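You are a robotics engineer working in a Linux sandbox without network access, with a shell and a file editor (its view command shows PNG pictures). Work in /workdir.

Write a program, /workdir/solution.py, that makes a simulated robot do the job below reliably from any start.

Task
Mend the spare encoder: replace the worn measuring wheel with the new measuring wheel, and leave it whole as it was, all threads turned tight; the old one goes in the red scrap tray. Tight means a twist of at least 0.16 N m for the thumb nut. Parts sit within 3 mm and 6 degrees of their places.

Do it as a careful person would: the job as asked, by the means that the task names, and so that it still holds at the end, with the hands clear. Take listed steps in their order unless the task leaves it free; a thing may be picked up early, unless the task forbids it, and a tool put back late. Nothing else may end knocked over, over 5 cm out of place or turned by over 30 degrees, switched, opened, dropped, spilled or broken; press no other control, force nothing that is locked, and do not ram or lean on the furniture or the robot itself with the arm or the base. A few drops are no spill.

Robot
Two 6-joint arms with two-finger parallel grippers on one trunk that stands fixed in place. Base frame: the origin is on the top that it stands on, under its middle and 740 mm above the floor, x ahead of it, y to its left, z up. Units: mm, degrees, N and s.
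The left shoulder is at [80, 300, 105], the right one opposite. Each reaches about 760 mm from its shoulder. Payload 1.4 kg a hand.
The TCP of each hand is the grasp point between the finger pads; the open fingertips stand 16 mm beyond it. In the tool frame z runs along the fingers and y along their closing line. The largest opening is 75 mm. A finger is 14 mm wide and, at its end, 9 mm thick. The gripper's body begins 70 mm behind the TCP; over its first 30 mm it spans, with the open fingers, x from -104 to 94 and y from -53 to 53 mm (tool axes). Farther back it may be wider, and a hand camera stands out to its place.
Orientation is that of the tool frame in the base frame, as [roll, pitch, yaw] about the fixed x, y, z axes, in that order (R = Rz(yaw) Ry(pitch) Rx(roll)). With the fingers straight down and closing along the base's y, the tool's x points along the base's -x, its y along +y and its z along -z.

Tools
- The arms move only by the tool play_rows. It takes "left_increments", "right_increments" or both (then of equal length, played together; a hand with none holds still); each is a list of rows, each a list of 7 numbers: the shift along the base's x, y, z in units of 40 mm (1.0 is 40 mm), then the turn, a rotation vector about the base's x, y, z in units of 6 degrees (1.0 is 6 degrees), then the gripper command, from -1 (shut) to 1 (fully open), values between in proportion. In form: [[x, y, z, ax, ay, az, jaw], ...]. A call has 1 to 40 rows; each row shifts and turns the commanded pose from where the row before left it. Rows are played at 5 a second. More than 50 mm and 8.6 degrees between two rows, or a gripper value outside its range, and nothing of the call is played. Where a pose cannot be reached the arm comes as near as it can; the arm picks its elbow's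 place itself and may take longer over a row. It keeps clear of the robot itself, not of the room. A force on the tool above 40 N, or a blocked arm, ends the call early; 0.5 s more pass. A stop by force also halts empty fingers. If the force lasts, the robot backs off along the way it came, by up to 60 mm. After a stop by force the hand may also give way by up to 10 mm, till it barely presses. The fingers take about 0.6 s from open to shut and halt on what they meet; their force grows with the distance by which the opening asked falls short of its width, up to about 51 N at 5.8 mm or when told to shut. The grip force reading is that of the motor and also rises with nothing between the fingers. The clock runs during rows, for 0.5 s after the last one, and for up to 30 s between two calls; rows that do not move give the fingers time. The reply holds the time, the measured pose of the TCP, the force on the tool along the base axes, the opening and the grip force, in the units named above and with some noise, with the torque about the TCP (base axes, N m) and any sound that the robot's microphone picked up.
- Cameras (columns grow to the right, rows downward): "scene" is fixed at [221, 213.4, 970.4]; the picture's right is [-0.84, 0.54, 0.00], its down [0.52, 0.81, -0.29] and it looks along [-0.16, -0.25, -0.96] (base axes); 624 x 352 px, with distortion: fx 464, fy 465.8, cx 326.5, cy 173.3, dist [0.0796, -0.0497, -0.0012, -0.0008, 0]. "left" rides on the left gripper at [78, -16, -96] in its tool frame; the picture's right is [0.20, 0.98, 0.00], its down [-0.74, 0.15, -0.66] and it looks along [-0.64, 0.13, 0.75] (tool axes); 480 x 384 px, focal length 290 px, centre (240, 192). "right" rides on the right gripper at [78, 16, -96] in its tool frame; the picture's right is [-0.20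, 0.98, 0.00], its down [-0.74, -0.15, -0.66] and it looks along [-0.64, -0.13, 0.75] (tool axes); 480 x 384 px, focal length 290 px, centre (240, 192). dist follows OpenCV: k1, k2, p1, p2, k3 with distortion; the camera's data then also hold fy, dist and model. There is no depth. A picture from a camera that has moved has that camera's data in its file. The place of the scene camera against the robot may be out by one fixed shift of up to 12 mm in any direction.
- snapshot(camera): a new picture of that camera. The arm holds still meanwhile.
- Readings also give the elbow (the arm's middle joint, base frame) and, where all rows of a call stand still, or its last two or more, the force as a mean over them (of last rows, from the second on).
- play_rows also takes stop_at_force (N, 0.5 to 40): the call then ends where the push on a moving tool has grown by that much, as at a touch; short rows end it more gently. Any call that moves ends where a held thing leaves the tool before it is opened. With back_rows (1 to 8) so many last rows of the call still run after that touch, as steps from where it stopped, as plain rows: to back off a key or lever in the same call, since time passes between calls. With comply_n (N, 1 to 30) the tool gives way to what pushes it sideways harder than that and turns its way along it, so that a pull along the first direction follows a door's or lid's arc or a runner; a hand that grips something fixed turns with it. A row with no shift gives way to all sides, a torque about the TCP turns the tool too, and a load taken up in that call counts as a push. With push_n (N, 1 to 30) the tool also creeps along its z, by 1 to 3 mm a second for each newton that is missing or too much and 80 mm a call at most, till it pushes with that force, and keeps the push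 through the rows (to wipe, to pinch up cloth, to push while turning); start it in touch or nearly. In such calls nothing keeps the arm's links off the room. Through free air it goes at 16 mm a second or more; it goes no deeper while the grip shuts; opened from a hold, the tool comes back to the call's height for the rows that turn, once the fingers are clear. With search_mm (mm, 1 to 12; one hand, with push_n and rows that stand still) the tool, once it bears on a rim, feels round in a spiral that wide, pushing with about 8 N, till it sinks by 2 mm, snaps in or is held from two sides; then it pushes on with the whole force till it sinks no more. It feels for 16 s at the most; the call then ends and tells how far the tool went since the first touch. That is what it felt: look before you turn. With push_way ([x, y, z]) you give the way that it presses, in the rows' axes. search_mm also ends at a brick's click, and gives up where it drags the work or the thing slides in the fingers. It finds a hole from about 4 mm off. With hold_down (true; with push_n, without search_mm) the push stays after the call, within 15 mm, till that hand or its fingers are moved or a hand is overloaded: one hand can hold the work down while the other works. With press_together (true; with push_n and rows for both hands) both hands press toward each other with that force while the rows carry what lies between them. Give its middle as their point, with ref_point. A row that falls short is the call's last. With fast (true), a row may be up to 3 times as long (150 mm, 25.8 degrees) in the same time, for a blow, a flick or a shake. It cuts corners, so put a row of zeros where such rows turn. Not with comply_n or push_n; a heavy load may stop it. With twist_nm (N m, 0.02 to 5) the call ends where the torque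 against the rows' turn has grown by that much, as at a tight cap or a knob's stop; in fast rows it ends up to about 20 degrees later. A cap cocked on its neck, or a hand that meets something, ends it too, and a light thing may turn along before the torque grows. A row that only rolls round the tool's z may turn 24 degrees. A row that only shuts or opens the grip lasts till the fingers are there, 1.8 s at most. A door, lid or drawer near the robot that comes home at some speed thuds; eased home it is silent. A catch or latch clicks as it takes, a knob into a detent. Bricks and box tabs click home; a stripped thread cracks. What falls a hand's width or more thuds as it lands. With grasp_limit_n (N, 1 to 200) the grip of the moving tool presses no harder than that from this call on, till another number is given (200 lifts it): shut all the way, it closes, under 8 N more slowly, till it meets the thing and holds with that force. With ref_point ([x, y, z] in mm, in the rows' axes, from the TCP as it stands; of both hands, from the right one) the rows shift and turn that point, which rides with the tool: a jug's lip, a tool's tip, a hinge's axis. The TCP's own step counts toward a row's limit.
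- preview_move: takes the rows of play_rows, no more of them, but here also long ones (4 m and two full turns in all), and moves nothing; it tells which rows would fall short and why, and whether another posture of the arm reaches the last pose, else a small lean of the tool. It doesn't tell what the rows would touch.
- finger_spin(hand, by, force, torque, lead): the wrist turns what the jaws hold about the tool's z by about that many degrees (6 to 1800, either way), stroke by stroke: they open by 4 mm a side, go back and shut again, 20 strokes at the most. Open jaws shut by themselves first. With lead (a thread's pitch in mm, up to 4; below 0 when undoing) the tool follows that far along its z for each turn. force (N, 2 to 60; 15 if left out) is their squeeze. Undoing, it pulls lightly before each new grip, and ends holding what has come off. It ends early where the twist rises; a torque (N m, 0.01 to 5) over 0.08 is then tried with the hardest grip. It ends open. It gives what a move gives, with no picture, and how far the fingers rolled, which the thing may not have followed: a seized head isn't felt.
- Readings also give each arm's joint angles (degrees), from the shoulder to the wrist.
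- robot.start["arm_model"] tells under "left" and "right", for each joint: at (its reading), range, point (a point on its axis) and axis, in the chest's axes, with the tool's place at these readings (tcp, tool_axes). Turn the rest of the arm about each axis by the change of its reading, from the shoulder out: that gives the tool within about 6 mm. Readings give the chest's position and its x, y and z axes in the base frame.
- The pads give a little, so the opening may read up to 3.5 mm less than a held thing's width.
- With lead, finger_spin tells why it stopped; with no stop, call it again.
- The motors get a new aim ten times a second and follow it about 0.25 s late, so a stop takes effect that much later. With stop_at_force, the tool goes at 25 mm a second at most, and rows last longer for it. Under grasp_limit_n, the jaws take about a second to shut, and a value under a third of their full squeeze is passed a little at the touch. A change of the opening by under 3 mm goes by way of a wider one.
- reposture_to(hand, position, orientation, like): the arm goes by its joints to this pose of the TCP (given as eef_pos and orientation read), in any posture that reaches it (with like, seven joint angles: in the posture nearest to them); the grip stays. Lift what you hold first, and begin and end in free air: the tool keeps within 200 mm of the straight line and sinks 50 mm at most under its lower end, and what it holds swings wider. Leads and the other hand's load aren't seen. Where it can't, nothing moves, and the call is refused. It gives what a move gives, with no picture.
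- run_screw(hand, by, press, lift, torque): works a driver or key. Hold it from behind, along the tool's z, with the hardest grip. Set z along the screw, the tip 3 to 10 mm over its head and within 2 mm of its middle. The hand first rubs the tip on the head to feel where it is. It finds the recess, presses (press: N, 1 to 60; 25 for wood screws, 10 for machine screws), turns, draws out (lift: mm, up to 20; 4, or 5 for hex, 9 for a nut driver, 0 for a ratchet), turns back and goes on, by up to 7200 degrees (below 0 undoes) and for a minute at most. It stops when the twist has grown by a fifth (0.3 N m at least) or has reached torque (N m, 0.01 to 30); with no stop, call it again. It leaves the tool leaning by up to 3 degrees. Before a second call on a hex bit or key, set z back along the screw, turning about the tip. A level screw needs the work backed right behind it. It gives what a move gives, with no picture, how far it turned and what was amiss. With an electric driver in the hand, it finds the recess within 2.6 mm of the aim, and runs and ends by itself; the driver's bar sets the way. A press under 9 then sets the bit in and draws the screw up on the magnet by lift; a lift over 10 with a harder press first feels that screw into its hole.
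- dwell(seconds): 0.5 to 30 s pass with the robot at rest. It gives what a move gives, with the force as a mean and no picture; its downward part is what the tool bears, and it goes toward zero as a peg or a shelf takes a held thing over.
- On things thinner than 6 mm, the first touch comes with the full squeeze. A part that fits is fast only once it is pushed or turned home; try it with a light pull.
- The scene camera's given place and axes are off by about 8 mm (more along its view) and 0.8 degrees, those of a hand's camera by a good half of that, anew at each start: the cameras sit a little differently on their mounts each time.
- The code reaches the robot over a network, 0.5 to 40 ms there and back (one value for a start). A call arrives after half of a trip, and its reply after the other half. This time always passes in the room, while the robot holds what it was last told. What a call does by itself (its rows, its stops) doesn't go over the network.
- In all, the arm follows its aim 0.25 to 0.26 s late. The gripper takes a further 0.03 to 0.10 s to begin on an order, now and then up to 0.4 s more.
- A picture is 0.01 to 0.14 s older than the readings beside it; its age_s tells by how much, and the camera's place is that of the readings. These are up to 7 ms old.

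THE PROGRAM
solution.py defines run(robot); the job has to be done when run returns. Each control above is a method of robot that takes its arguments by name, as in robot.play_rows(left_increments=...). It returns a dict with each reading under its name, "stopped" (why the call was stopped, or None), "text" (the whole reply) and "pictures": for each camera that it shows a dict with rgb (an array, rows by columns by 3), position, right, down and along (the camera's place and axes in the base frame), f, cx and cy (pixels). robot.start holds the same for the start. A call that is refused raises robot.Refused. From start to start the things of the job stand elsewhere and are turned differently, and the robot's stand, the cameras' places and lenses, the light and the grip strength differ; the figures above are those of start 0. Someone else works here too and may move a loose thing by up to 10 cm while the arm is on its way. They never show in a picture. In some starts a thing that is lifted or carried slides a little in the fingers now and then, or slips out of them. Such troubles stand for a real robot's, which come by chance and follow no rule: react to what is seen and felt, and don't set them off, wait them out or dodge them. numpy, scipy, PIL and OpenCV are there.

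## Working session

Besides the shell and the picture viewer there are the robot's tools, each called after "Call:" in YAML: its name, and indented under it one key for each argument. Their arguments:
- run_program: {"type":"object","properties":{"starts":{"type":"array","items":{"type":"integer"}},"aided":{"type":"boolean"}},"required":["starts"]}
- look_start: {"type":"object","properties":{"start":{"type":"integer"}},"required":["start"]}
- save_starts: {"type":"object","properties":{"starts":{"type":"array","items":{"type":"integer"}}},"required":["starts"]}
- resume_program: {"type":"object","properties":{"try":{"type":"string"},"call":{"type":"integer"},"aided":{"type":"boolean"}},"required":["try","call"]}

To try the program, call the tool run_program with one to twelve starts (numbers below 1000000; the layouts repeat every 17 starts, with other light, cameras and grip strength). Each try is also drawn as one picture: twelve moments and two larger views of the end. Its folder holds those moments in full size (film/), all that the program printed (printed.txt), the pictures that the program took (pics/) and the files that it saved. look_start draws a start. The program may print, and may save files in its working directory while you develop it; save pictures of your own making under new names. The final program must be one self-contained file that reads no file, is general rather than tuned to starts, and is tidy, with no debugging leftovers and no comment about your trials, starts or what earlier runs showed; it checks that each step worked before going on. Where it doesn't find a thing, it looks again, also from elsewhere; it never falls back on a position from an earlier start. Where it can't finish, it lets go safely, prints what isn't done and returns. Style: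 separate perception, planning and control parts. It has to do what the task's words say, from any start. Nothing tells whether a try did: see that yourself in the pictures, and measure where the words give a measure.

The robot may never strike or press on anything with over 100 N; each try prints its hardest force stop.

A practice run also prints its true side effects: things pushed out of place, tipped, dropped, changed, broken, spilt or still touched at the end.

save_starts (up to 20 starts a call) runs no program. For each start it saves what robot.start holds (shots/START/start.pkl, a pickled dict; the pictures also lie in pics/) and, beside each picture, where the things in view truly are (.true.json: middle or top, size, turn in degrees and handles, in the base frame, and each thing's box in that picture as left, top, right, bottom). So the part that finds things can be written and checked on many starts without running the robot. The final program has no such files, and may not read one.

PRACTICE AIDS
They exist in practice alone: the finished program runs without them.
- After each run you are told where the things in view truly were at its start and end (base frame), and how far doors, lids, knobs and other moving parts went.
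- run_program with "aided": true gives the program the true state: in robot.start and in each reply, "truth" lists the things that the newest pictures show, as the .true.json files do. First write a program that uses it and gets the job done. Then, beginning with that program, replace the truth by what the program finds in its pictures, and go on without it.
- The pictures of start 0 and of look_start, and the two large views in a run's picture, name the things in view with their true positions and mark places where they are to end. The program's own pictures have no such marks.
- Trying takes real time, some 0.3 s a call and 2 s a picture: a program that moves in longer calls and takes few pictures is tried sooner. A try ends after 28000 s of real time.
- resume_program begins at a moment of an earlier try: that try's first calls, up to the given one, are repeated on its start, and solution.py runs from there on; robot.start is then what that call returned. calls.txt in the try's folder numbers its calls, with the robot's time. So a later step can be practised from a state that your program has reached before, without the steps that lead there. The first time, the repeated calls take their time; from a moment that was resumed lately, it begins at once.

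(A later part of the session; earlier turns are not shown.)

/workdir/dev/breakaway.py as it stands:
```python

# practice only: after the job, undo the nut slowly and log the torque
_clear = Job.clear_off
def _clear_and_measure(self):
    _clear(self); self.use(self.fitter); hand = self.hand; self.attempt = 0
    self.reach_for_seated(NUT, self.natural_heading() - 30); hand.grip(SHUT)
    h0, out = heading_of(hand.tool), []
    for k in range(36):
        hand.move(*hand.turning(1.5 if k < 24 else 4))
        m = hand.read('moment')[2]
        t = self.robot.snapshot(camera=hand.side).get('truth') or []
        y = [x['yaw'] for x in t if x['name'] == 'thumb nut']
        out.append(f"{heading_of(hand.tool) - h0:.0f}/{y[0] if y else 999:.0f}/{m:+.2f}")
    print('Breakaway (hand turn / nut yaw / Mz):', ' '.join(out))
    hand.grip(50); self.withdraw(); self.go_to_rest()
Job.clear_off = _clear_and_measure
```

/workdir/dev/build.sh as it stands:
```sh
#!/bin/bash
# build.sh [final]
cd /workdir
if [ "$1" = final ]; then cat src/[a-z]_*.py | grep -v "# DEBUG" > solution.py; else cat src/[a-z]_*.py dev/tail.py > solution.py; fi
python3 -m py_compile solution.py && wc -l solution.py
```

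View /workdir/runs/079_start613/film.png

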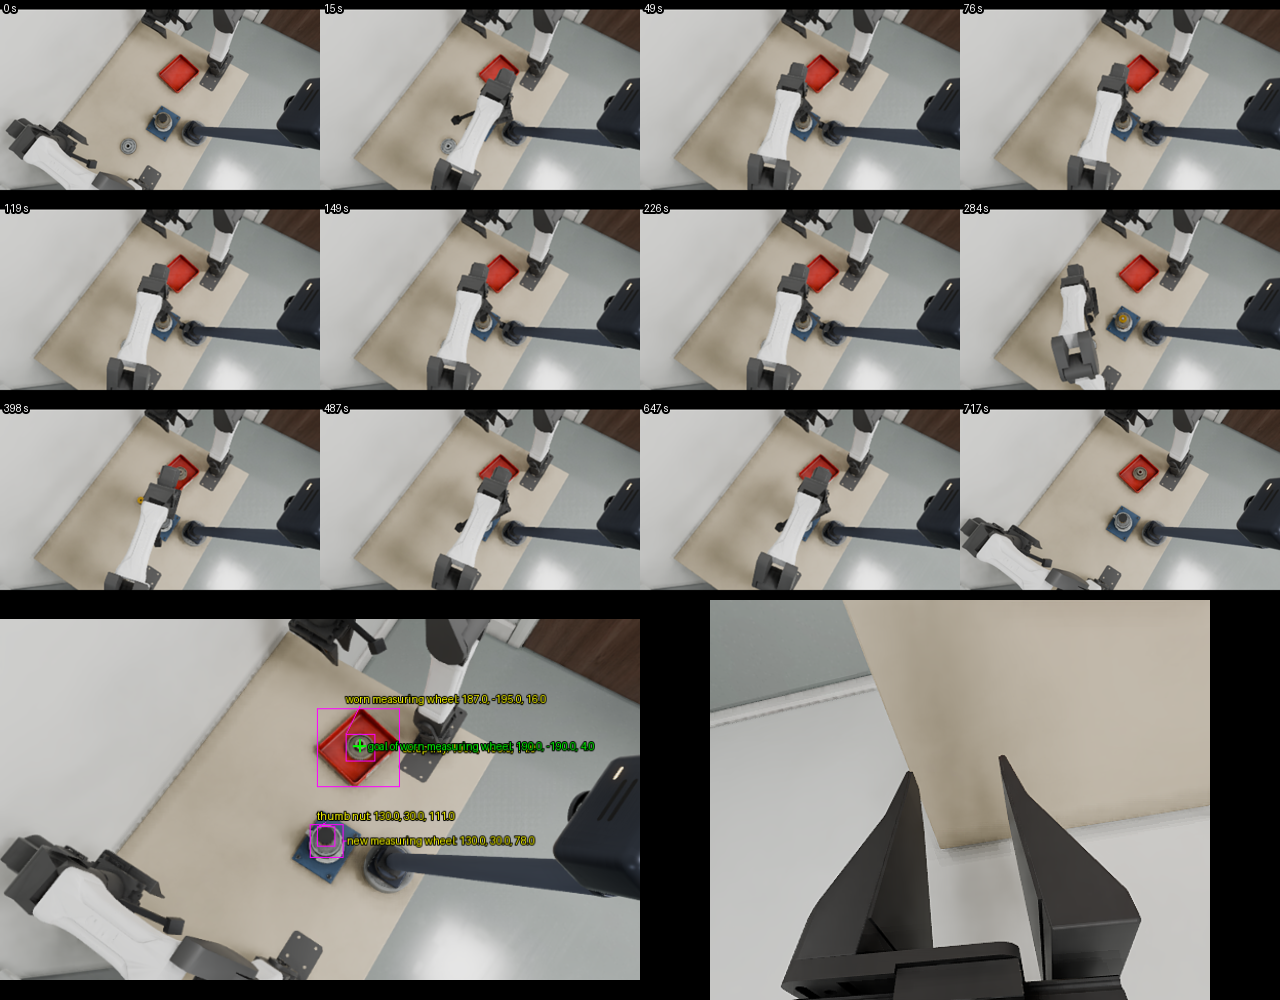

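```bash
cd /workdir && tail -12 runs/079_start616/calls.txt; cat > dev/undo.py <<'E'
import numpy as np
def run(robot):
    r = robot.start; print('at resume Mz', r['left_moment'], 'w', r['left_grip_width'], r['stopped'])
    y0, out = r['left_orientation'][2], []
    for k in range(40):
        step = 1.5 if k < 28 else 5
        r = robot.play_rows(left_increments=[[0, 0, 0, 0, 0, step / 6, -1]])
        out.append(f"{(r['left_orientation'][2] - y0 + 180) % 360 - 180:.0f}/{r['left_moment'][2]:+.2f}")
    print('hand turn / Mz:', ' '.join(out))
E
cp dev/undo.py solution.py
```

```text
554 840.6 s play_rows
555 841.4 s play_rows
556 842.1 s play_rows
557 843.2 s play_rows
558 848.2 s play_rows
559 849.3 s play_rows
560 850.6 s play_rows
561 850.6 s preview_move
562 852.0 s play_rows
563 852.0 s snapshot
564 852.5 s preview_move
565 856.1 s play_rows
```

Call:
resume_program:
  try: "079_start613"
  call: 406

```text
start 613: the program ran to its end; ended at 744 s after 40 calls; force stops 0; side effects: wheel nut is still touched; picture: runs/080_start613/film.png
truly, at the start (base frame, mm): new measuring wheel middle [198.0, 184.0, 12.0], turned -65.0 degrees; thumb nut middle [130.0, 30.0, 111.0], turned -90.0 degrees; worn measuring wheel middle [130.0, 30.0, 78.0], turned -90.0 degrees; red scrap tray top [190.0, -190.0, 4.0], turned -103.0 degrees; scrap tray middle [190.0, -190.0, 14.0], turned -103.0 degrees
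truly, at the end (base frame, mm): new measuring wheel middle [130.0, 30.0, 78.0], turned -29.0 degrees; thumb nut middle [130.0, 30.0, 111.0], turned 100.0 degrees; worn measuring wheel middle [188.0, -195.0, 16.0], turned -154.0 degrees; red scrap tray top [190.0, -190.0, 4.0], turned -103.0 degrees; scrap tray middle [190.0, -190.0, 14.0], turned -103.0 degrees
at resume Mz [-0.08, 0.07, 0.01] w 32.6 stopped in row 30 (left hand): the torque grew by the amount asked; the commanded pose is now the measured one
hand turn / Mz: 0/-0.13 0/-0.35 2/-0.37 3/-0.45 5/-0.31 6/-0.36 8/-0.35 9/-0.33 11/-0.36 13/-0.25 14/-0.31 16/-0.27 17/-0.25 19/-0.21 21/-0.25 22/-0.19 24/-0.18 26/-0.17 27/-0.13 28/-0.14 30/-0.13 32/-0.16 33/-0.16 35/-0.11 36/-0.10 38/-0.10 39/-0.12 41/-0.11 46/-0.10 51/-0.05 56/-0.13 61/-0.14 66/-0.12 71/-0.15 76/-0.12 81/-0.08 86/-0.15 91/-0.14 96/-0.11 101/-0.10
```

Call:
resume_program:
  try: "079_start616"
  call: 558

```text
start 616: the program ran to its end; ended at 884 s after 40 calls; force stops 2, the hardest at 40 N; side effects: none; picture: runs/081_start616/film.png
truly, at the start (base frame, mm): new measuring wheel middle [203.0, 171.0, 12.0], turned -40.0 degrees; thumb nut middle [130.0, 30.0, 111.0], turned -90.0 degrees; worn measuring wheel middle [130.0, 30.0, 78.0], turned -90.0 degrees; red scrap tray top [207.0, -195.0, 4.0], turned -101.0 degrees; scrap tray middle [207.0, -195.0, 14.0], turned -101.0 degrees
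truly, at the end (base frame, mm): new measuring wheel middle [130.0, 30.0, 78.0], turned -28.0 degrees; clamp washer middle [38.0, 81.0, 5.0], turned 14.0 degrees; thumb nut middle [283.0, 17.0, 16.0], turned -27.0 degrees; worn measuring wheel middle [210.0, -198.0, 16.0], turned -143.0 degrees; red scrap tray top [207.0, -195.0, 4.0], turned -101.0 degrees; scrap tray middle [207.0, -195.0, 14.0], turned -101.0 degrees
at resume Mz [-0.23, 0.06, 0.01] w 0.0 None
hand turn / Mz: 0/-0.12 -0/-0.25 1/-0.39 3/-0.55 4/-0.41 5/-0.35 6/-0.54 8/-0.54 8/-0.69 10/-0.55 11/-0.85 11/-1.08 11/-1.10 12/-1.23 13/-1.33 14/-1.32 14/-1.33 14/-1.50 15/-1.60 16/-1.64 16/-1.86 17/-1.93 18/-2.10 18/-2.08 19/-1.88 20/-2.12 20/-2.27 21/-2.31 22/-2.84 15/-0.06 22/-0.54 27/-0.33 36/-0.08 39/-0.03 40/-0.05 41/-0.07 42/-0.08 43/-0.05 44/-0.06 45/-0.07
```

```bash
cd /workdir && cp final_v5.py solution.py && sed -n 420,790p solution.py
```

```text
TRAY = Tray()
NEW_WHEEL = Part("new wheel", "steel", solids=((31.5, 0.0, 12.0), (12.0, 12.0, 24.0)),
                 rings=((26.4, 11.9, "all", "light", 1), (30.4, 9.6, "near", "light", -1),
                        (31.4, 4.8, "near", "light", 1)),
                 outline=((29.8, 0.2, 11.8, "light", 0), (11.8, 13.2, 23.7, "light", 0)),
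                 hollows=((26.4, 11.9, "light"), (6.3, 24.0, "light"), (6.3, 0.0, "light")), tilts=(0, 90, 180),
                 seat=66.0, tip_height=13.1, grip_width=24.0, grip_lean=8.0, tyre=(29.5, 6.0, 2.4), hex_bore=True)
WORN_WHEEL = replace(NEW_WHEEL, name="worn wheel", colour="dull", rings=NEW_WHEEL.rings[:1], either_way_up=True)
WASHER = Part("washer", "brass", solids=((15.0, 0.0, 10.0),),
              rings=((14.55, 9.2, "far", "gold", -1), (14.55, 0.7, "near", "gold", -1)),
              outline=((14.1, 0.3, 9.7, "gold", -1),), hollows=((4.3, 0.0, "light"), (4.3, 10.0, "light")),
              tilts=(0, 90), seat=90.0, tip_height=1.3, grip_width=29.0, either_way_up=True)
NUT = Part("thumb nut", "black", solids=((10.0, 0.0, 8.0), (16.5, 8.0, 21.0)),
           rings=((15.5, 20.9, "far", "light", 1), (15.9, 8.1, "near", "light", 1)),
           outline=((8.8, 0.2, 6.0, "shade", 1), (15.7, 8.3, 20.8, "shade", 1)), hollows=((4.0, 0.0, "shade"),),
           tilts=(0, 39, 90, 180), seat=100.0, tip_height=6.0, grip_width=33.5)
BORE_APOTHEM = 6.0

FOOT_PLATE_HALF, FOOT_TOP = (33.0, 100.0), 70.0     # the plate under each arm, and how high it counts as solid
FOOT_SOLIDS = ((42.0, 0.0, 150.0),)
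TRUNK_SOLIDS = ((42.0, 0.0, 40.0), (34.0, 40.0, 100.0), (22.0, 100.0, 200.0), (22.0, 200.0, 400.0))
PLATE_HALF, PLATE_TOP = (47.6, 59.6), 10.0
PLATE_SCREWS = [(38.1 * i, 50.1 * k) for i in (-1, 1) for k in (-1, 1)]
GLAND_REACH, GLAND_TOP = 50.0, 44.0     # the cable gland points at one of the plate's long sides
ENCODER_SOLIDS = ((37.0, 10.0, 22.0), (29.0, 22.0, 57.0), (10.0, 57.0, 66.0), (7.0, 66.0, 89.0), (4.0, 89.0, 110.0))
SHAFT_TOP, STUD_TOP = 86.0, 110.0      # where a wheel bears whose flats do not match, and one that is off centre
THREAD_START, PITCH = 107.0, 1.25      # where the nut's underside stands once it has taken the thread

# A finger's outline as its camera sees it, in tool axes, y counted outwards from its pad.
FINGER_OUTLINE = np.array([[-57.3, 2.7, -44.7], [-7.6, -0.37, 12.06], [5.2, 0.22, 15.83],
                           [6.7, 2.58, 15.14], [6.75, 7.46, -12.42], [6.9, 20.3, -43.4]])
FINGER_REACH, PAD_MIDDLE = 16.0, 10.0


def designed_mount(side):
    """The hand camera's pose in the tool frame, as designed."""
    k = 1 if side == "left" else -1
    return pose_from_axes((78.25, -16.2 * k, -96.0), (0.2032 * k, 0.9791, 0.001),
                          (-0.7385, 0.153 * k, -0.6566), (-0.643, 0.1335 * k, 0.7543))


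def finger_outlines(opening):
    return [FINGER_OUTLINE * [1, side, 1] + [0, side * opening / 2, 0] for side in (-1, 1)]


def finger_model(opening):
    edges = []
    for side, corners in zip((-1, 1), finger_outlines(opening)):
        outwards = [(0, -side, 0), (0, -side, 0), (0, 0, 1), (0, side, 0), (0, side, 0)]
        edges += [line_edge(corners[k], corners[k + 1], outwards[k], count, "light", 1, 0.3 if k == 2 else 0.15)
                  for k, count in enumerate((14, 5, 3, 7, 10))]
    return lambda eye: edges


def bore_edges():
    corners = direction(np.arange(-30.0, 331, 60)) * BORE_APOTHEM / np.cos(np.pi / 6) + [0, 0, NEW_WHEEL.height]
    return [line_edge(corners[k], corners[k + 1], direction(60.0 * k), 5, "light", 1, 0.2) for k in range(6)]


def unhidden(edges, eye, solids):
    return [edge.only(~behind_cylinders(edge.points, eye, solids)) for edge in edges]


def encoder_solids(stack):
    """The cylinders of the encoder and of the (part, height) pairs on its spindle."""
    return [*ENCODER_SOLIDS, *((radius, foot + height, top + height)
                               for part, height in stack for radius, foot, top in part.solids)]


def part_model(part, others=()):
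    return lambda eye: unhidden([ring_edge(eye, *ring) for ring in part.rings], eye, [*part.solids, *others])


def outline_model(part):
    """A part as it shows from any side."""
    def model(eye):
        edges = [edge for cylinder in part.outline for edge in outline_edges(eye, *cylinder)]
        edges += [ring_edge(eye, radius, height, "all", channel, 1, int(1.5 * radius) + 10)
                  for radius, height, channel in part.hollows
                  if (eye[2] - height) * (1 if height else -1) > 0.25 * length(eye)]
        if part.tyre and abs(eye[2]) < 0.7 * length(eye):
            edges += tyre_edges(eye, *part.tyre)
        return unhidden(edges, eye, part.solids)
    return model


def encoder_model(stack):
    """The encoder with these (part, height) pairs on its spindle."""
    def model(eye):
        edges = [ring_edge(eye, 36.8, 21.9, "far", "blue", 1), ring_edge(eye, 36.5, 10.5, "near", "blue", 1)]
        for axis, sign in ((0, 1), (0, -1), (1, 1), (1, -1)):
            outward, along = np.eye(3)[axis] * sign, np.eye(3)[1 - axis] * PLATE_HALF[1 - axis]
            middle = outward * PLATE_HALF[axis] + [0, 0, 2.9 if eye[axis] * sign > PLATE_HALF[axis] else 8.4]
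            edges.append(line_edge(middle - along, middle + along, outward, 24, "blue", -1, 0.05))
        edges += [ring_edge(eye, 4.75, 12.6, "all", "blue", 1, 8, screw) for screw in PLATE_SCREWS]
        if stack and stack[0][1] < stack[0][0].seat + 3:      # a wheel above its seat may be cocked
            wheel, height = stack[0]
            edges += [ring_edge(eye, radius, level + height, *kind) for radius, level, *kind in wheel.rings[:2]]
        else:
            edges.append(ring_edge(eye, 10.2, 65.5, "near", "light", -1, 32))
        return unhidden(edges, eye, encoder_solids(stack))
    return model


def cover_fingers(picture, mount, opening):
    for corners in finger_outlines(opening):
        root = corners[[0, 5]] + [0, 0, -25]
        picture.cover(carry(inverse(mount), corners[:5]))
        picture.cover(carry(inverse(mount), np.vstack([corners[[0, 4, 5]], root])))
    picture.covered[int(0.83 * picture.size[1]):] = True


def cover_solids(picture, camera, place, solids):
    for solid in solids:
        picture.cover(carry(inverse(camera) @ place, cylinder_points(*solid)))


def find_mount(picture, side, opening):
    """The hand camera's true pose in the tool frame, from where it sees the open fingers."""
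    camera, model = designed_mount(side), finger_model(opening)
    picture.covered[int(0.83 * picture.size[1]):] = True
    fits = []
    for depth in (-10, 0, 10):
        start = swing_onto_edges(picture, camera, model, pose(camera[:3, 2] * depth), 24)
        fits.append(fit_model(picture, camera, model, start, (5, 3, 5, 0.35, 0.35, 0.35), (12, 8, 5, 3, 2, 1.5),
                              np.eye(4), place_of(camera)))
    best = best_of(fits)
    return Fit(inverse(best.pose) @ camera, best.share, best.support)


def best_of(fits):
    return max(fits, key=lambda fit: fit.support)


def find_encoder(picture, camera, expected, stack):
    """Fit the encoder near where it is expected or, failing that, in a ring of places round there."""
    model = encoder_model(stack)

    def near(place, span):
        def fit(start, reaches):
            return fit_model(picture, camera, model, start, (12, 12, 12, 3, 3, 4), reaches, place, place_of(camera))

        coarse = best_of(fit(start, (14, 10, 6, 4, 2.5, 1.5, 1.5))
                         for start in (place, swing_onto_edges(picture, camera, model, place, span)))
        # The wheel's rings are easily taken for one another, which tilts the fit.
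        starts = [place] + [nudged(coarse.pose, turn=tilt * camera[:3, 0]) for tilt in (-2, 2)]
        return best_of([coarse] + [fit(start, (3, 2, 1.5, 1.5)) for start in starts])

    fit = near(expected, 60)
    if fit.share > 0.8:
        return fit
    return best_of([fit] + [near(nudged(expected, 27 * direction(angle)), 30) for angle in np.arange(0.0, 360, 45)])


def find_part(picture, camera, part, expected, doubt, span):
    """Fit a part's rings, starting within span pixels of where it is expected."""
    model = part_model(part)
    starts = [expected, swing_onto_edges(picture, camera, model, expected, span, 1.5)]
    return best_of(fit_model(picture, camera, model, start, (*doubt, 0.01), (6, 4, 3, 2, 1.5), expected)
                   for start in starts)


def find_outline(picture, camera, part, expected, span, turn_doubt=4):
    """Fit a part's outline near where it is expected; the support counts clear edges less the missing ones."""
    model, eye, middle = outline_model(part), place_of(camera), part.middle(expected)
    sight = part.middle(swing_onto_edges(picture, camera, model, expected, span, 2.0)) - eye
    seen_at = eye + sight * (middle[2] - eye[2]) / sight[2]
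    start = nudged(expected, seen_at - middle)
    found = fit_model(picture, camera, model, start, (12, 12, 9, *[turn_doubt] * 3), (8, 5, 3, 2), start, seen_at).pose
    clearness = agreement(picture, camera, model, found, 1.2, 0.3)
    return Fit(found, clearness.sum() / max(len(clearness), 1), (clearness - 0.3).sum())


def find_lying(views, part, place):
    """Pose of a part that lies any way up near a place, or None; the (picture, camera) views are taken in turn."""
    def oddness(found):
        """Parts mostly lie on the flat, in one of their resting attitudes."""
        unsteady = min(abs(tilt_of(found) - tilt) for tilt in part.tilts)
        above = part.lowest(found) - place[2]
        return np.interp(unsteady, (6, 14), (0, 4)) + np.interp(above, (-30, -20, -8, 6, 30), (40, 8, 0, 0, 4))

    turns = [(0, 0, 0), (0, 180, 0)] + [tilt * direction(angle) for tilt in (35, 65, 90, 120, 150)
                                        for angle in np.arange(0.0, 360, 15 if tilt == 90 else 45)]
    guesses = [(0.0, part.set_on(place, pose(turn=turn))) for turn in turns]
    for count, view in enumerate(views):
        span, turn_doubt = (24, 4) if count else (44, 15)
        fits = [(score, find_outline(*view, part, found, span, turn_doubt)) for score, found in guesses]
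        guesses = sorted(((score + fit.support - oddness(fit.pose), fit.pose) for score, fit in fits),
                         key=lambda guess: -guess[0])[:12]
        if guesses[0][0] < 7 * (count + 1):
            return None
    found = guesses[0][1]
    same_both_ways = len(part.solids) == 1
    return found @ pose((0, 0, part.height), (180, 0, 0)) if same_both_ways and tilt_of(found) > 90 else found


def find_held(picture, mount, part, hold):
    """A part's pose in the tool frame; it may have slid or swung between the pads.

    Depth and tilt show only faintly, so the former pose is kept as long as it suits the picture.
    """
    model = part_model(part)

    def clearness(place):
        return agreement(picture, mount, model, place, 1.2, 0.3).sum()

    def fit(swing, span):
        expected = nudged(hold, turn=(0, swing, 0), pivot=(0, 0, PAD_MIDDLE))
        return best_of(fit_model(picture, mount, model, start, (3, 0.7, 2, 1.5, 5, 0.01), (6, 4, 3, 2, 1.5), expected,
                                 (0, 0, PAD_MIDDLE))
                       for start in (expected, swing_onto_edges(picture, mount, model, expected, span, 1.5)))

    best = fit(0, 16)
    if best.share < 0.8:
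        best = best_of([best] + [fit(swing, 24) for swing in (-40, -26, -13, 13, 26, 40)])
    return replace(best, pose=hold) if clearness(hold) > 0.75 * clearness(best.pose) else best


def find_on_spindle(picture, camera, encoder, part):
    """The height at which a part sits on the encoder's spindle, straight or cocked, or None."""
    heights = np.arange(part.seat, STUD_TOP + 1, 3.0)
    fit = best_of(fit_model(picture, camera, part_model(part, [(4.0, 0.0, STUD_TOP - height)]), raised(encoder, height),
                            (1, 1, 3, 4, 4, 0.01), (4, 2.5, 1.5)) for height in heights)
    return max(fit.pose[2, 3], part.seat) if fit.share > 0.55 else None


def find_bore(picture, camera, place):
    """A wheel's pose turned so that its x points at a flat of the bore, and how clearly that shows."""
    def model(eye):
        return bore_edges()

    def contrast(fit):
        return agreement(picture, camera, model, fit.pose, 0.4, 0.5).sum()

    fits = [fit_model(picture, camera, model, place @ pose(turn=(0, 0, angle)), (0.7, 0.7, 0.7, 0.01, 0.01, 15),
                      (3, 2, 1.5, 1.2)) for angle in (-20, 0, 20)]
    best = max(fits, key=contrast)
    return nudged(place, turn=(0, 0, difference(place, best.pose)[5])), contrast(best)


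# =====================================================================================
# Perception: searching the table top by colour, with any camera
# =====================================================================================

class TopView:
    """A picture redrawn as a map of a level plane, its colours taken relative to the table's."""
    CELL = 2.0
    GRID = np.stack(np.meshgrid(np.arange(-90, 500, CELL), np.arange(-420, 420, CELL), indexing="ij"), -1)

    def __init__(self, picture, camera, height):
        points = carry(inverse(camera), np.dstack([self.GRID, np.full(self.GRID.shape[:2], height)]))
        pixels = picture.project(points).astype(np.float32)
        steep = np.linalg.norm(self.GRID - camera[:2, 3], axis=-1) < 1.7 * (camera[2, 3] - height)
        self.known = picture.shows(pixels) & (points[..., 2] > 0) & steep
        rgb = cv2.remap(picture.rgb, pixels[..., 0], pixels[..., 1], cv2.INTER_LINEAR) + 8
        middle = self.known & (np.abs(self.GRID - (170, 0)) < (200, 330)).all(-1)
        samples = rgb[middle] if middle.any() else rgb.reshape(-1, 3)
        table = np.median(samples[samples.sum(1) >= np.median(samples.sum(1))], 0)
        self.tints, self.fixtures_show = np.log(rgb / table), picture.backdrop is None
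        if not self.fixtures_show:
            self._wipe_fixtures(TopView(picture.backdrop, camera, height))
        red, green, blue = self.tints.transpose(2, 0, 1)
        self.light, self.redness, self.blueness, self.goldness = np.exp(green), red - green, blue - red, green - blue

    def _wipe_fixtures(self, earlier):
        """Give the table's colour to all that an earlier view shows alike."""
        alike = np.abs(cv2.blur(self.tints - earlier.tints, (3, 3))).max(-1) < 0.15
        self.tints[alike & earlier.known & ~earlier.table_coloured(0.8, 0.03)] = 0

    def likeness(self, colour):
        """For each cell, from 0 to 1, how well it has this colour."""
        def between(values, low, high):
            return np.clip((values - low) / (high - low), 0, 1)

        plain = between(self.redness, 0.4, 0.2) * between(self.blueness, 0.45, 0.3) * between(self.goldness, 0.6, 0.3)
        lit = between(self.light, 0.3, 0.45)
        return {"red": between(self.redness, 0.4, 0.7),
                "blue": between(self.blueness, 0.25, 0.45) * between(self.redness, -0.08, -0.2),
                "brass": between(self.goldness, 0.25, 0.55) * between(self.redness, 0.7, 0.45),
                "black": between(self.light, 0.6, 0.4) * plain,
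                "steel": between(self.blueness, 0.03, 0.11) * plain * lit,
                "dull": between(self.light, 0.9, 0.7) * plain * between(self.light, 0.15, 0.3)}[colour]

    def table_coloured(self, least_light, tint):
        untinted = (np.abs(self.blueness) < tint) & (np.abs(self.redness) < tint + 0.02)
        return self.known & (self.light > least_light) & untinted

    def room(self):
        """For each cell, how far the table round it is seen to be bare."""
        bare = cv2.medianBlur(np.pad(self.table_coloured(0.6, 0.08).astype(np.uint8), 3), 5)
        return cv2.distanceTransform(bare, cv2.DIST_L2, 5)[3:-3, 3:-3] * self.CELL

    def _mean(self, values, window):
        """Mean over the known cells of a window round each cell, and the share of it that is known."""
        window = window.astype(np.float32) / window.sum()
        total, known = (cv2.filter2D((layer * self.known).astype(np.float32), -1, window,
                                     borderType=cv2.BORDER_CONSTANT) for layer in (values, 1.0))
        return total / np.maximum(known, 0.05), known

    def _offsets(self, reach):
        cells = np.arange(-int(reach / self.CELL), int(reach / self.CELL) + 1) * self.CELL
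        return np.stack(np.meshgrid(cells, cells, indexing="ij"), -1)

    def _patch_score(self, likeness, patch, border, enough_seen=0.6):
        inside, seen = self._mean(likeness, patch)
        return (inside - 1.5 * self._mean(likeness, border)[0]) * np.clip(seen / enough_seen, 0, 1)

    def _peak(self, score, radius):
        peak = self.GRID[np.unravel_index(score.argmax(), score.shape)]
        top = (score > 0.95 * score.max()) & (np.linalg.norm(self.GRID - peak, axis=-1) < radius)
        return np.r_[self.GRID[top].mean(0), 0.0]

    def _rectangle(self, colour, half, enough_seen, weight=1.0):
        """The pose of the likeliest rectangle of this colour, whatever stands in its middle, and its score."""
        def scores(angle):
            beyond = (np.abs(offsets @ pose(turn=(0, 0, angle))[:2, :2]) - half).max(-1)
            patch = (beyond < 0) & (np.linalg.norm(offsets, axis=-1) > 45)
            return weight * self._patch_score(likeness, patch, (beyond > 0) & (beyond < 12), enough_seen)

        offsets, likeness = self._offsets(length(half) + 18), self.likeness(colour)
        rough = max(range(-90, 90, 6), key=lambda angle: scores(angle).max())
        angle, score = max(((angle, scores(angle)) for angle in range(rough - 4, rough + 5, 2)),
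                           key=lambda pair: pair[1].max())
        return pose(self._peak(score, 10), (0, 0, angle)), score.max()

    def plate(self):
        """Pose of the encoder's blue plate, or None."""
        found, score = self._rectangle("blue", PLATE_HALF, 0.6)
        return found if score > 0.35 else None

    def tray(self, weight):
        """Place of the scrap tray, or None."""
        found, score = self._rectangle(TRAY.colour, TRAY.half, 0.25, weight)
        return place_of(found) if score > 0.5 else None

    def part(self, part, weight):
        """The place that looks most like this part lying on the table, or None."""
        spread = np.linalg.norm(self._offsets(1.5 * part.radius + 8), axis=-1)
        border = (spread > 1.25 * part.radius + 2) & (spread < 1.5 * part.radius + 8)
        score = self._patch_score(self.likeness(part.colour), spread < 0.9 * part.radius, border) * weight
        ground = self.table_coloured(0.35, 0.08) | (self.likeness("red") + self.likeness("blue") > 0.5)
        score *= np.clip((np.prod(self._mean(ground, border), axis=0) - 0.15) / 0.2, 0, 1)
        return self._peak(score, part.radius) if score.max() > (0.35 if self.fixtures_show else 0.2) else None

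    def robot_place(self, feet):
        """Where the base frame lies on this map, judged by the grey inner ends of the arms' foot plates."""
        offsets, total = self._offsets(50), 0.0
        for foot in feet:
            inward = -np.sign(foot[1])
            beyond = np.maximum(np.abs(offsets[..., 0]) - FOOT_PLATE_HALF[0], inward * offsets[..., 1])
            near_end = inward * offsets[..., 1] > -24
            score = self._patch_score(self.likeness("dull"), near_end & (beyond < 0) & (beyond > -10),
                                      near_end & (beyond > 0) & (beyond < 10))
            end = (foot[:2] + (0, inward * FOOT_PLATE_HALF[1]) + self._offsets(40) - self.GRID[0, 0]) / self.CELL
            total = total + map_coordinates(score.clip(0), np.moveaxis(end, -1, 0), order=1)
        return np.r_[self._offsets(40)[total > 0.95 * total.max()].mean(0), 0.0] if total.max() > 0.5 else np.zeros(3)


# =====================================================================================
# Planning: grips, routes and places to lay things down
# =====================================================================================

FULL_OPENING, SHUT = 75.0, 0.0
LOW_TRAVEL = 45.0                       # least height of the fingertips or the load on the way
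LEAST_GAP, TRAVEL_GAP, AMPLE_GAP = -15.0, 8.0, 20.0     # as the generous balls below measure them
MOST_POSES = 35                         # in a route, which has to fit into one preview
MOST_LEAN = 45.0
OTHER_LEANS = {-30: 19, -10: 11, 22: 11, 38: 13}    # for awkward places, each with what it costs
FOOT_BERTH, SHOULDER_BERTH = 52.0, 110.0            # of a passing TCP from a foot plate, and of a camera from the arm
PULL, HOOK_RADIUS, HOOK_OPENING = 35.0, 23.0, 2.0   # for drawing a part out of a corner, a wheel by its disc
```

```bash
cd /workdir && cmp solution.py final_v5.py && dev/build.sh && cat dev/breakaway.py >> solution.py && python3 -m py_compile solution.py
```

```text
2130 solution.py
```

Call:
run_program:
  starts: [608,615,616,618,486,487,488,489]
  aided: true

```text
start 608: the program ran to its end; ended at 785 s after 846 calls; force stops 0; side effects: none; picture: runs/082_start608/film.png
truly, at the start (base frame, mm): new measuring wheel middle [14.0, 150.0, 12.0], turned -34.0 degrees; clamp washer middle [130.0, 30.0, 95.0], turned -90.0 degrees; thumb nut middle [130.0, 30.0, 111.0], turned -90.0 degrees; worn measuring wheel middle [130.0, 30.0, 78.0], turned -90.0 degrees; red scrap tray top [229.0, -109.0, 4.0], turned -109.0 degrees; scrap tray middle [229.0, -109.0, 14.0], turned -109.0 degrees
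truly, at the end (base frame, mm): new measuring wheel middle [130.0, 30.0, 78.0], turned 31.0 degrees; clamp washer middle [130.0, 30.0, 95.0], turned -97.0 degrees; thumb nut middle [130.0, 30.0, 111.0], turned 82.0 degrees; worn measuring wheel middle [226.0, -115.0, 16.0], turned -102.0 degrees; red scrap tray top [229.0, -109.0, 4.0], turned -109.0 degrees; scrap tray middle [229.0, -109.0, 14.0], turned -109.0 degrees
Setback: the new wheel had first to be drawn out of a corner.
Breakaway (hand turn / nut yaw / Mz): 0/-2/-0.19 1/-1/-0.41 2/0/-0.38 3/1/-0.39 5/3/-0.36 6/4/-0.38 8/6/-0.37 9/7/-0.35 11/9/-0.32 13/11/-0.31 14/12/-0.38 16/14/-0.28 18/16/-0.27 19/18/-0.24 21/19/-0.19 23/21/-0.17 24/23/-0.19 26/24/-0.13 28/26/-0.10 29/28/-0.12 31/29/-0.14 32/31/+0.00 34/32/-0.08 35/34/-0.11 39/38/-0.09 43/42/-0.11 47/46/-0.10 51/50/-0.14 55/54/-0.09 59/58/-0.14 63/62/-0.13 67/66/-0.17 71/69/-0.08 75/73/-0.13 79/78/-0.09 83/81/-0.11
Done: the new wheel is on, the thumb nut is tight and the worn wheel is in the tray.

start 615: the program ran to its end; ended at 725 s after 469 calls; force stops 0; side effects: none; picture: runs/082_start615/film.png
truly, at the start (base frame, mm): new measuring wheel middle [-1.0, 140.0, 12.0], turned -55.0 degrees; thumb nut middle [130.0, 30.0, 111.0], turned -90.0 degrees; worn measuring wheel middle [130.0, 30.0, 78.0], turned -90.0 degrees; red scrap tray top [108.0, -138.0, 4.0], turned -98.0 degrees; scrap tray middle [108.0, -138.0, 14.0], turned -98.0 degrees
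truly, at the end (base frame, mm): new measuring wheel middle [130.0, 30.0, 78.0], turned 88.0 degrees; clamp washer middle [130.0, 30.0, 95.0], turned -98.0 degrees; thumb nut middle [130.0, 30.0, 111.0], turned 111.0 degrees; worn measuring wheel middle [108.0, -143.0, 16.0], turned -33.0 degrees; red scrap tray top [108.0, -138.0, 4.0], turned -98.0 degrees; scrap tray middle [108.0, -138.0, 14.0], turned -98.0 degrees
Breakaway (hand turn / nut yaw / Mz): 0/26/-0.17 1/27/-0.32 2/28/-0.38 3/29/-0.35 5/31/-0.35 6/32/-0.37 8/34/-0.35 9/36/-0.39 11/37/-0.37 13/39/-0.30 14/41/-0.30 16/42/-0.22 18/44/-0.22 19/46/-0.26 21/47/-0.16 22/49/-0.12 24/50/-0.12 25/52/-0.12 27/54/-0.16 29/56/-0.08 31/58/-0.13 32/59/-0.09 34/61/-0.09 35/62/-0.11 39/66/-0.10 43/70/-0.10 47/74/-0.09 51/78/-0.11 55/82/-0.09 59/86/-0.10 63/90/-0.13 67/94/-0.04 71/98/-0.12 75/102/-0.05 79/107/-0.13 83/111/-0.16
Done: the new wheel is on, the thumb nut is tight and the worn wheel is in the tray.

start 616: the program ran to its end; ended at 742 s after 473 calls; force stops 0; side effects: none; picture: runs/082_start616/film.png
truly, at the start (base frame, mm): new measuring wheel middle [203.0, 171.0, 12.0], turned -40.0 degrees; thumb nut middle [130.0, 30.0, 111.0], turned -90.0 degrees; worn measuring wheel middle [130.0, 30.0, 78.0], turned -90.0 degrees; red scrap tray top [207.0, -195.0, 4.0], turned -101.0 degrees; scrap tray middle [207.0, -195.0, 14.0], turned -101.0 degrees
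truly, at the end (base frame, mm): new measuring wheel middle [130.0, 30.0, 78.0], turned -30.0 degrees; clamp washer middle [130.0, 31.0, 95.0], turned -101.0 degrees; thumb nut middle [130.0, 30.0, 111.0], turned 105.0 degrees; worn measuring wheel middle [204.0, -198.0, 16.0], turned -143.0 degrees; red scrap tray top [207.0, -195.0, 4.0], turned -101.0 degrees; scrap tray middle [207.0, -195.0, 14.0], turned -101.0 degrees
Breakaway (hand turn / nut yaw / Mz): 0/22/-0.22 1/22/-0.40 1/23/-0.35 3/24/-0.41 4/26/-0.42 6/27/-0.40 8/29/-0.36 9/31/-0.36 11/32/-0.34 12/34/-0.34 14/36/-0.33 16/37/-0.30 18/39/-0.31 19/41/-0.28 21/42/-0.20 23/44/-0.16 24/46/-0.13 26/47/-0.14 28/49/-0.18 29/50/-0.12 31/52/-0.11 32/54/-0.12 33/55/-0.11 35/57/-0.12 39/61/-0.14 43/65/-0.16 47/69/-0.13 51/73/-0.12 55/76/-0.15 59/81/-0.10 63/85/-0.16 67/89/-0.12 71/93/-0.12 75/97/-0.15 79/101/-0.10 83/105/-0.10
Done: the new wheel is on, the thumb nut is tight and the worn wheel is in the tray.

start 618: the program ran to its end; ended at 912 s after 614 calls; force stops 0; side effects: none; picture: runs/082_start618/film.png
truly, at the start (base frame, mm): new measuring wheel middle [122.0, 191.0, 12.0], turned -83.0 degrees; thumb nut middle [130.0, 30.0, 111.0], turned -90.0 degrees; worn measuring wheel middle [130.0, 30.0, 78.0], turned -90.0 degrees; red scrap tray top [222.0, -146.0, 4.0], turned -88.0 degrees; scrap tray middle [222.0, -146.0, 14.0], turned -88.0 degrees
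truly, at the end (base frame, mm): new measuring wheel middle [130.0, 30.0, 78.0], turned -30.0 degrees; clamp washer middle [130.0, 29.0, 95.0], turned 25.0 degrees; thumb nut middle [130.0, 30.0, 111.0], turned 112.0 degrees; worn measuring wheel middle [218.0, -151.0, 16.0], turned -107.0 degrees; red scrap tray top [223.0, -146.0, 4.0], turned -88.0 degrees; scrap tray middle [223.0, -146.0, 14.0], turned -88.0 degrees
Setback: the left arm did not get through (out of reach).
Setback: the new wheel slipped out of the fingers.
Setback: the washer slipped out of the fingers.
Breakaway (hand turn / nut yaw / Mz): 0/29/-0.17 1/29/-0.36 2/30/-0.35 3/32/-0.39 5/33/-0.43 6/35/-0.36 8/37/-0.32 9/38/-0.36 11/40/-0.32 13/42/-0.23 14/43/-0.23 16/45/-0.25 18/46/-0.19 20/48/-0.21 21/50/-0.15 23/52/-0.15 25/53/-0.15 26/55/-0.13 28/57/-0.09 29/58/-0.14 31/60/-0.08 32/61/-0.08 34/62/-0.08 36/64/-0.15 40/68/-0.13 43/72/-0.08 47/76/-0.07 51/80/-0.10 55/84/-0.06 59/88/-0.07 63/92/-0.11 67/96/-0.10 71/100/-0.08 75/104/-0.12 79/108/-0.13 83/112/-0.07
Done: the new wheel is on, the thumb nut is tight and the worn wheel is in the tray.

start 486: the program ran to its end; ended at 755 s after 477 calls; force stops 0; side effects: none; picture: runs/082_start486/film.png
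truly, at the start (base frame, mm): new measuring wheel middle [165.0, 234.0, 12.0], turned -79.0 degrees; thumb nut middle [130.0, 30.0, 111.0], turned -90.0 degrees; worn measuring wheel middle [130.0, 30.0, 78.0], turned -90.0 degrees; red scrap tray top [239.0, -118.0, 4.0], turned -91.0 degrees; scrap tray middle [239.0, -118.0, 14.0], turned -91.0 degrees
truly, at the end (base frame, mm): new measuring wheel middle [130.0, 30.0, 78.0], turned -150.0 degrees; clamp washer middle [129.0, 30.0, 95.0], turned -99.0 degrees; thumb nut middle [130.0, 30.0, 111.0], turned 111.0 degrees; worn measuring wheel middle [238.0, -123.0, 16.0], turned -105.0 degrees; red scrap tray top [239.0, -118.0, 4.0], turned -91.0 degrees; scrap tray middle [239.0, -118.0, 14.0], turned -91.0 degrees
Breakaway (hand turn / nut yaw / Mz): 0/29/-0.19 0/29/-0.30 1/30/-0.39 3/31/-0.34 4/33/-0.36 6/34/-0.40 7/35/-0.35 9/37/-0.33 11/39/-0.30 12/40/-0.34 14/42/-0.22 15/44/-0.21 17/45/-0.27 19/47/-0.23 21/49/-0.15 22/50/-0.20 24/52/-0.18 25/54/-0.15 27/55/-0.12 29/57/-0.12 30/59/-0.11 32/60/-0.07 33/61/-0.13 35/63/-0.14 39/67/-0.07 43/71/-0.04 47/75/-0.12 51/79/-0.12 55/83/-0.09 59/87/-0.08 63/91/-0.09 66/95/-0.08 70/99/-0.10 75/103/-0.13 79/107/-0.13 82/110/-0.07
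Done: the new wheel is on, the thumb nut is tight and the worn wheel is in the tray.

start 487: the program ran to its end; ended at 698 s after 473 calls; force stops 0; side effects: none; picture: runs/082_start487/film.png
truly, at the start (base frame, mm): new measuring wheel middle [217.0, 192.0, 12.0], turned -105.0 degrees; clamp washer middle [130.0, 30.0, 95.0], turned -90.0 degrees; thumb nut middle [130.0, 30.0, 111.0], turned -90.0 degrees; worn measuring wheel middle [130.0, 30.0, 78.0], turned -90.0 degrees; red scrap tray top [222.0, -135.0, 4.0], turned -84.0 degrees; scrap tray middle [222.0, -135.0, 14.0], turned -84.0 degrees
truly, at the end (base frame, mm): new measuring wheel middle [130.0, 30.0, 78.0], turned -89.0 degrees; clamp washer middle [129.0, 30.0, 95.0], turned -97.0 degrees; thumb nut middle [130.0, 30.0, 111.0], turned 112.0 degrees; worn measuring wheel middle [218.0, -140.0, 16.0], turned -104.0 degrees; red scrap tray top [222.0, -135.0, 4.0], turned -84.0 degrees; scrap tray middle [222.0, -135.0, 14.0], turned -84.0 degrees
Breakaway (hand turn / nut yaw / Mz): 0/29/-0.20 1/29/-0.36 2/30/-0.33 3/32/-0.38 4/33/-0.36 6/34/-0.39 7/36/-0.38 10/38/-0.28 11/40/-0.26 12/41/-0.28 14/43/-0.28 16/44/-0.26 17/46/-0.22 19/48/-0.22 21/50/-0.18 22/51/-0.18 24/53/-0.09 25/54/-0.15 27/56/-0.13 29/58/-0.12 30/59/-0.10 32/61/-0.07 33/62/-0.14 35/64/-0.08 39/68/-0.12 43/72/-0.08 47/76/-0.10 51/80/-0.07 55/84/-0.07 59/88/-0.05 63/92/-0.08 67/96/-0.12 71/100/-0.12 75/104/-0.12 79/108/-0.06 83/112/-0.11
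Done: the new wheel is on, the thumb nut is tight and the worn wheel is in the tray.

start 488: the program ran to its end; ended at 746 s after 506 calls; force stops 0; side effects: none; picture: runs/082_start488/film.png
truly, at the start (base frame, mm): new measuring wheel middle [38.0, 120.0, 12.0], turned -104.0 degrees; clamp washer middle [130.0, 30.0, 95.0], turned -90.0 degrees; thumb nut middle [130.0, 30.0, 111.0], turned -90.0 degrees; worn measuring wheel middle [130.0, 30.0, 78.0], turned -90.0 degrees; red scrap tray top [198.0, -120.0, 4.0], turned -71.0 degrees; scrap tray middle [198.0, -120.0, 14.0], turned -71.0 degrees
truly, at the end (base frame, mm): new measuring wheel middle [130.0, 30.0, 78.0], turned 31.0 degrees; clamp washer middle [130.0, 30.0, 95.0], turned -103.0 degrees; thumb nut middle [130.0, 30.0, 111.0], turned 107.0 degrees; worn measuring wheel middle [196.0, -125.0, 16.0], turned -99.0 degrees; red scrap tray top [198.0, -120.0, 4.0], turned -71.0 degrees; scrap tray middle [198.0, -120.0, 14.0], turned -71.0 degrees
Breakaway (hand turn / nut yaw / Mz): 0/22/-0.24 1/22/-0.37 2/23/-0.38 3/24/-0.45 5/26/-0.41 6/27/-0.39 8/29/-0.32 9/30/-0.36 11/33/-0.36 12/34/-0.32 14/36/-0.33 16/37/-0.25 18/39/-0.25 19/41/-0.21 21/42/-0.20 22/44/-0.18 24/46/-0.17 26/48/-0.11 27/50/-0.12 29/51/-0.16 31/53/-0.13 32/54/-0.09 34/56/-0.10 35/58/-0.11 39/62/-0.14 43/66/-0.09 47/70/-0.11 51/74/-0.10 55/78/-0.09 59/82/-0.11 64/87/-0.15 67/91/-0.18 71/95/-0.15 75/99/-0.07 79/103/-0.10 83/107/-0.07
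Done: the new wheel is on, the thumb nut is tight and the worn wheel is in the tray.

start 489: the program ran to its end; ended at 937 s after 851 calls; force stops 0; side effects: none; picture: runs/082_start489/film.png
truly, at the start (base frame, mm): new measuring wheel middle [14.0, 150.0, 12.0], turned -34.0 degrees; thumb nut middle [130.0, 30.0, 111.0], turned -90.0 degrees; worn measuring wheel middle [130.0, 30.0, 78.0], turned -90.0 degrees; red scrap tray top [229.0, -109.0, 4.0], turned -109.0 degrees; scrap tray middle [229.0, -109.0, 14.0], turned -109.0 degrees
truly, at the end (base frame, mm): new measuring wheel middle [130.0, 30.0, 78.0], turned -91.0 degrees; clamp washer middle [130.0, 31.0, 95.0], turned -102.0 degrees; thumb nut middle [130.0, 30.0, 111.0], turned 83.0 degrees; worn measuring wheel middle [225.0, -114.0, 16.0], turned -102.0 degrees; red scrap tray top [229.0, -109.0, 4.0], turned -109.0 degrees; scrap tray middle [229.0, -109.0, 14.0], turned -109.0 degrees
Setback: the new wheel had first to be drawn out of a corner.
Setback: the fingers did not get down to the new wheel.
Setback: the new wheel had first to be drawn out of a corner.
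Breakaway (hand turn / nut yaw / Mz): 0/0/-0.21 0/0/-0.29 1/1/-0.34 3/3/-0.37 4/4/-0.31 6/6/-0.40 8/7/-0.33 9/9/-0.39 11/11/-0.41 12/12/-0.33 14/14/-0.29 16/16/-0.30 17/17/-0.23 19/19/-0.21 21/20/-0.21 23/22/-0.13 24/24/-0.20 26/25/-0.18 27/27/-0.11 29/29/-0.10 30/30/-0.10 32/32/-0.08 34/33/-0.11 35/35/-0.09 39/39/-0.14 43/43/-0.09 47/47/-0.08 51/50/-0.10 55/54/-0.09 59/59/-0.10 63/63/-0.16 67/67/-0.12 71/71/-0.06 75/75/-0.13 79/78/-0.10 83/83/-0.12
Done: the new wheel is on, the thumb nut is tight and the worn wheel is in the tray.
```

```bash
cd /workdir && cp final_v5.py solution.py
```

```text
(no output)
```

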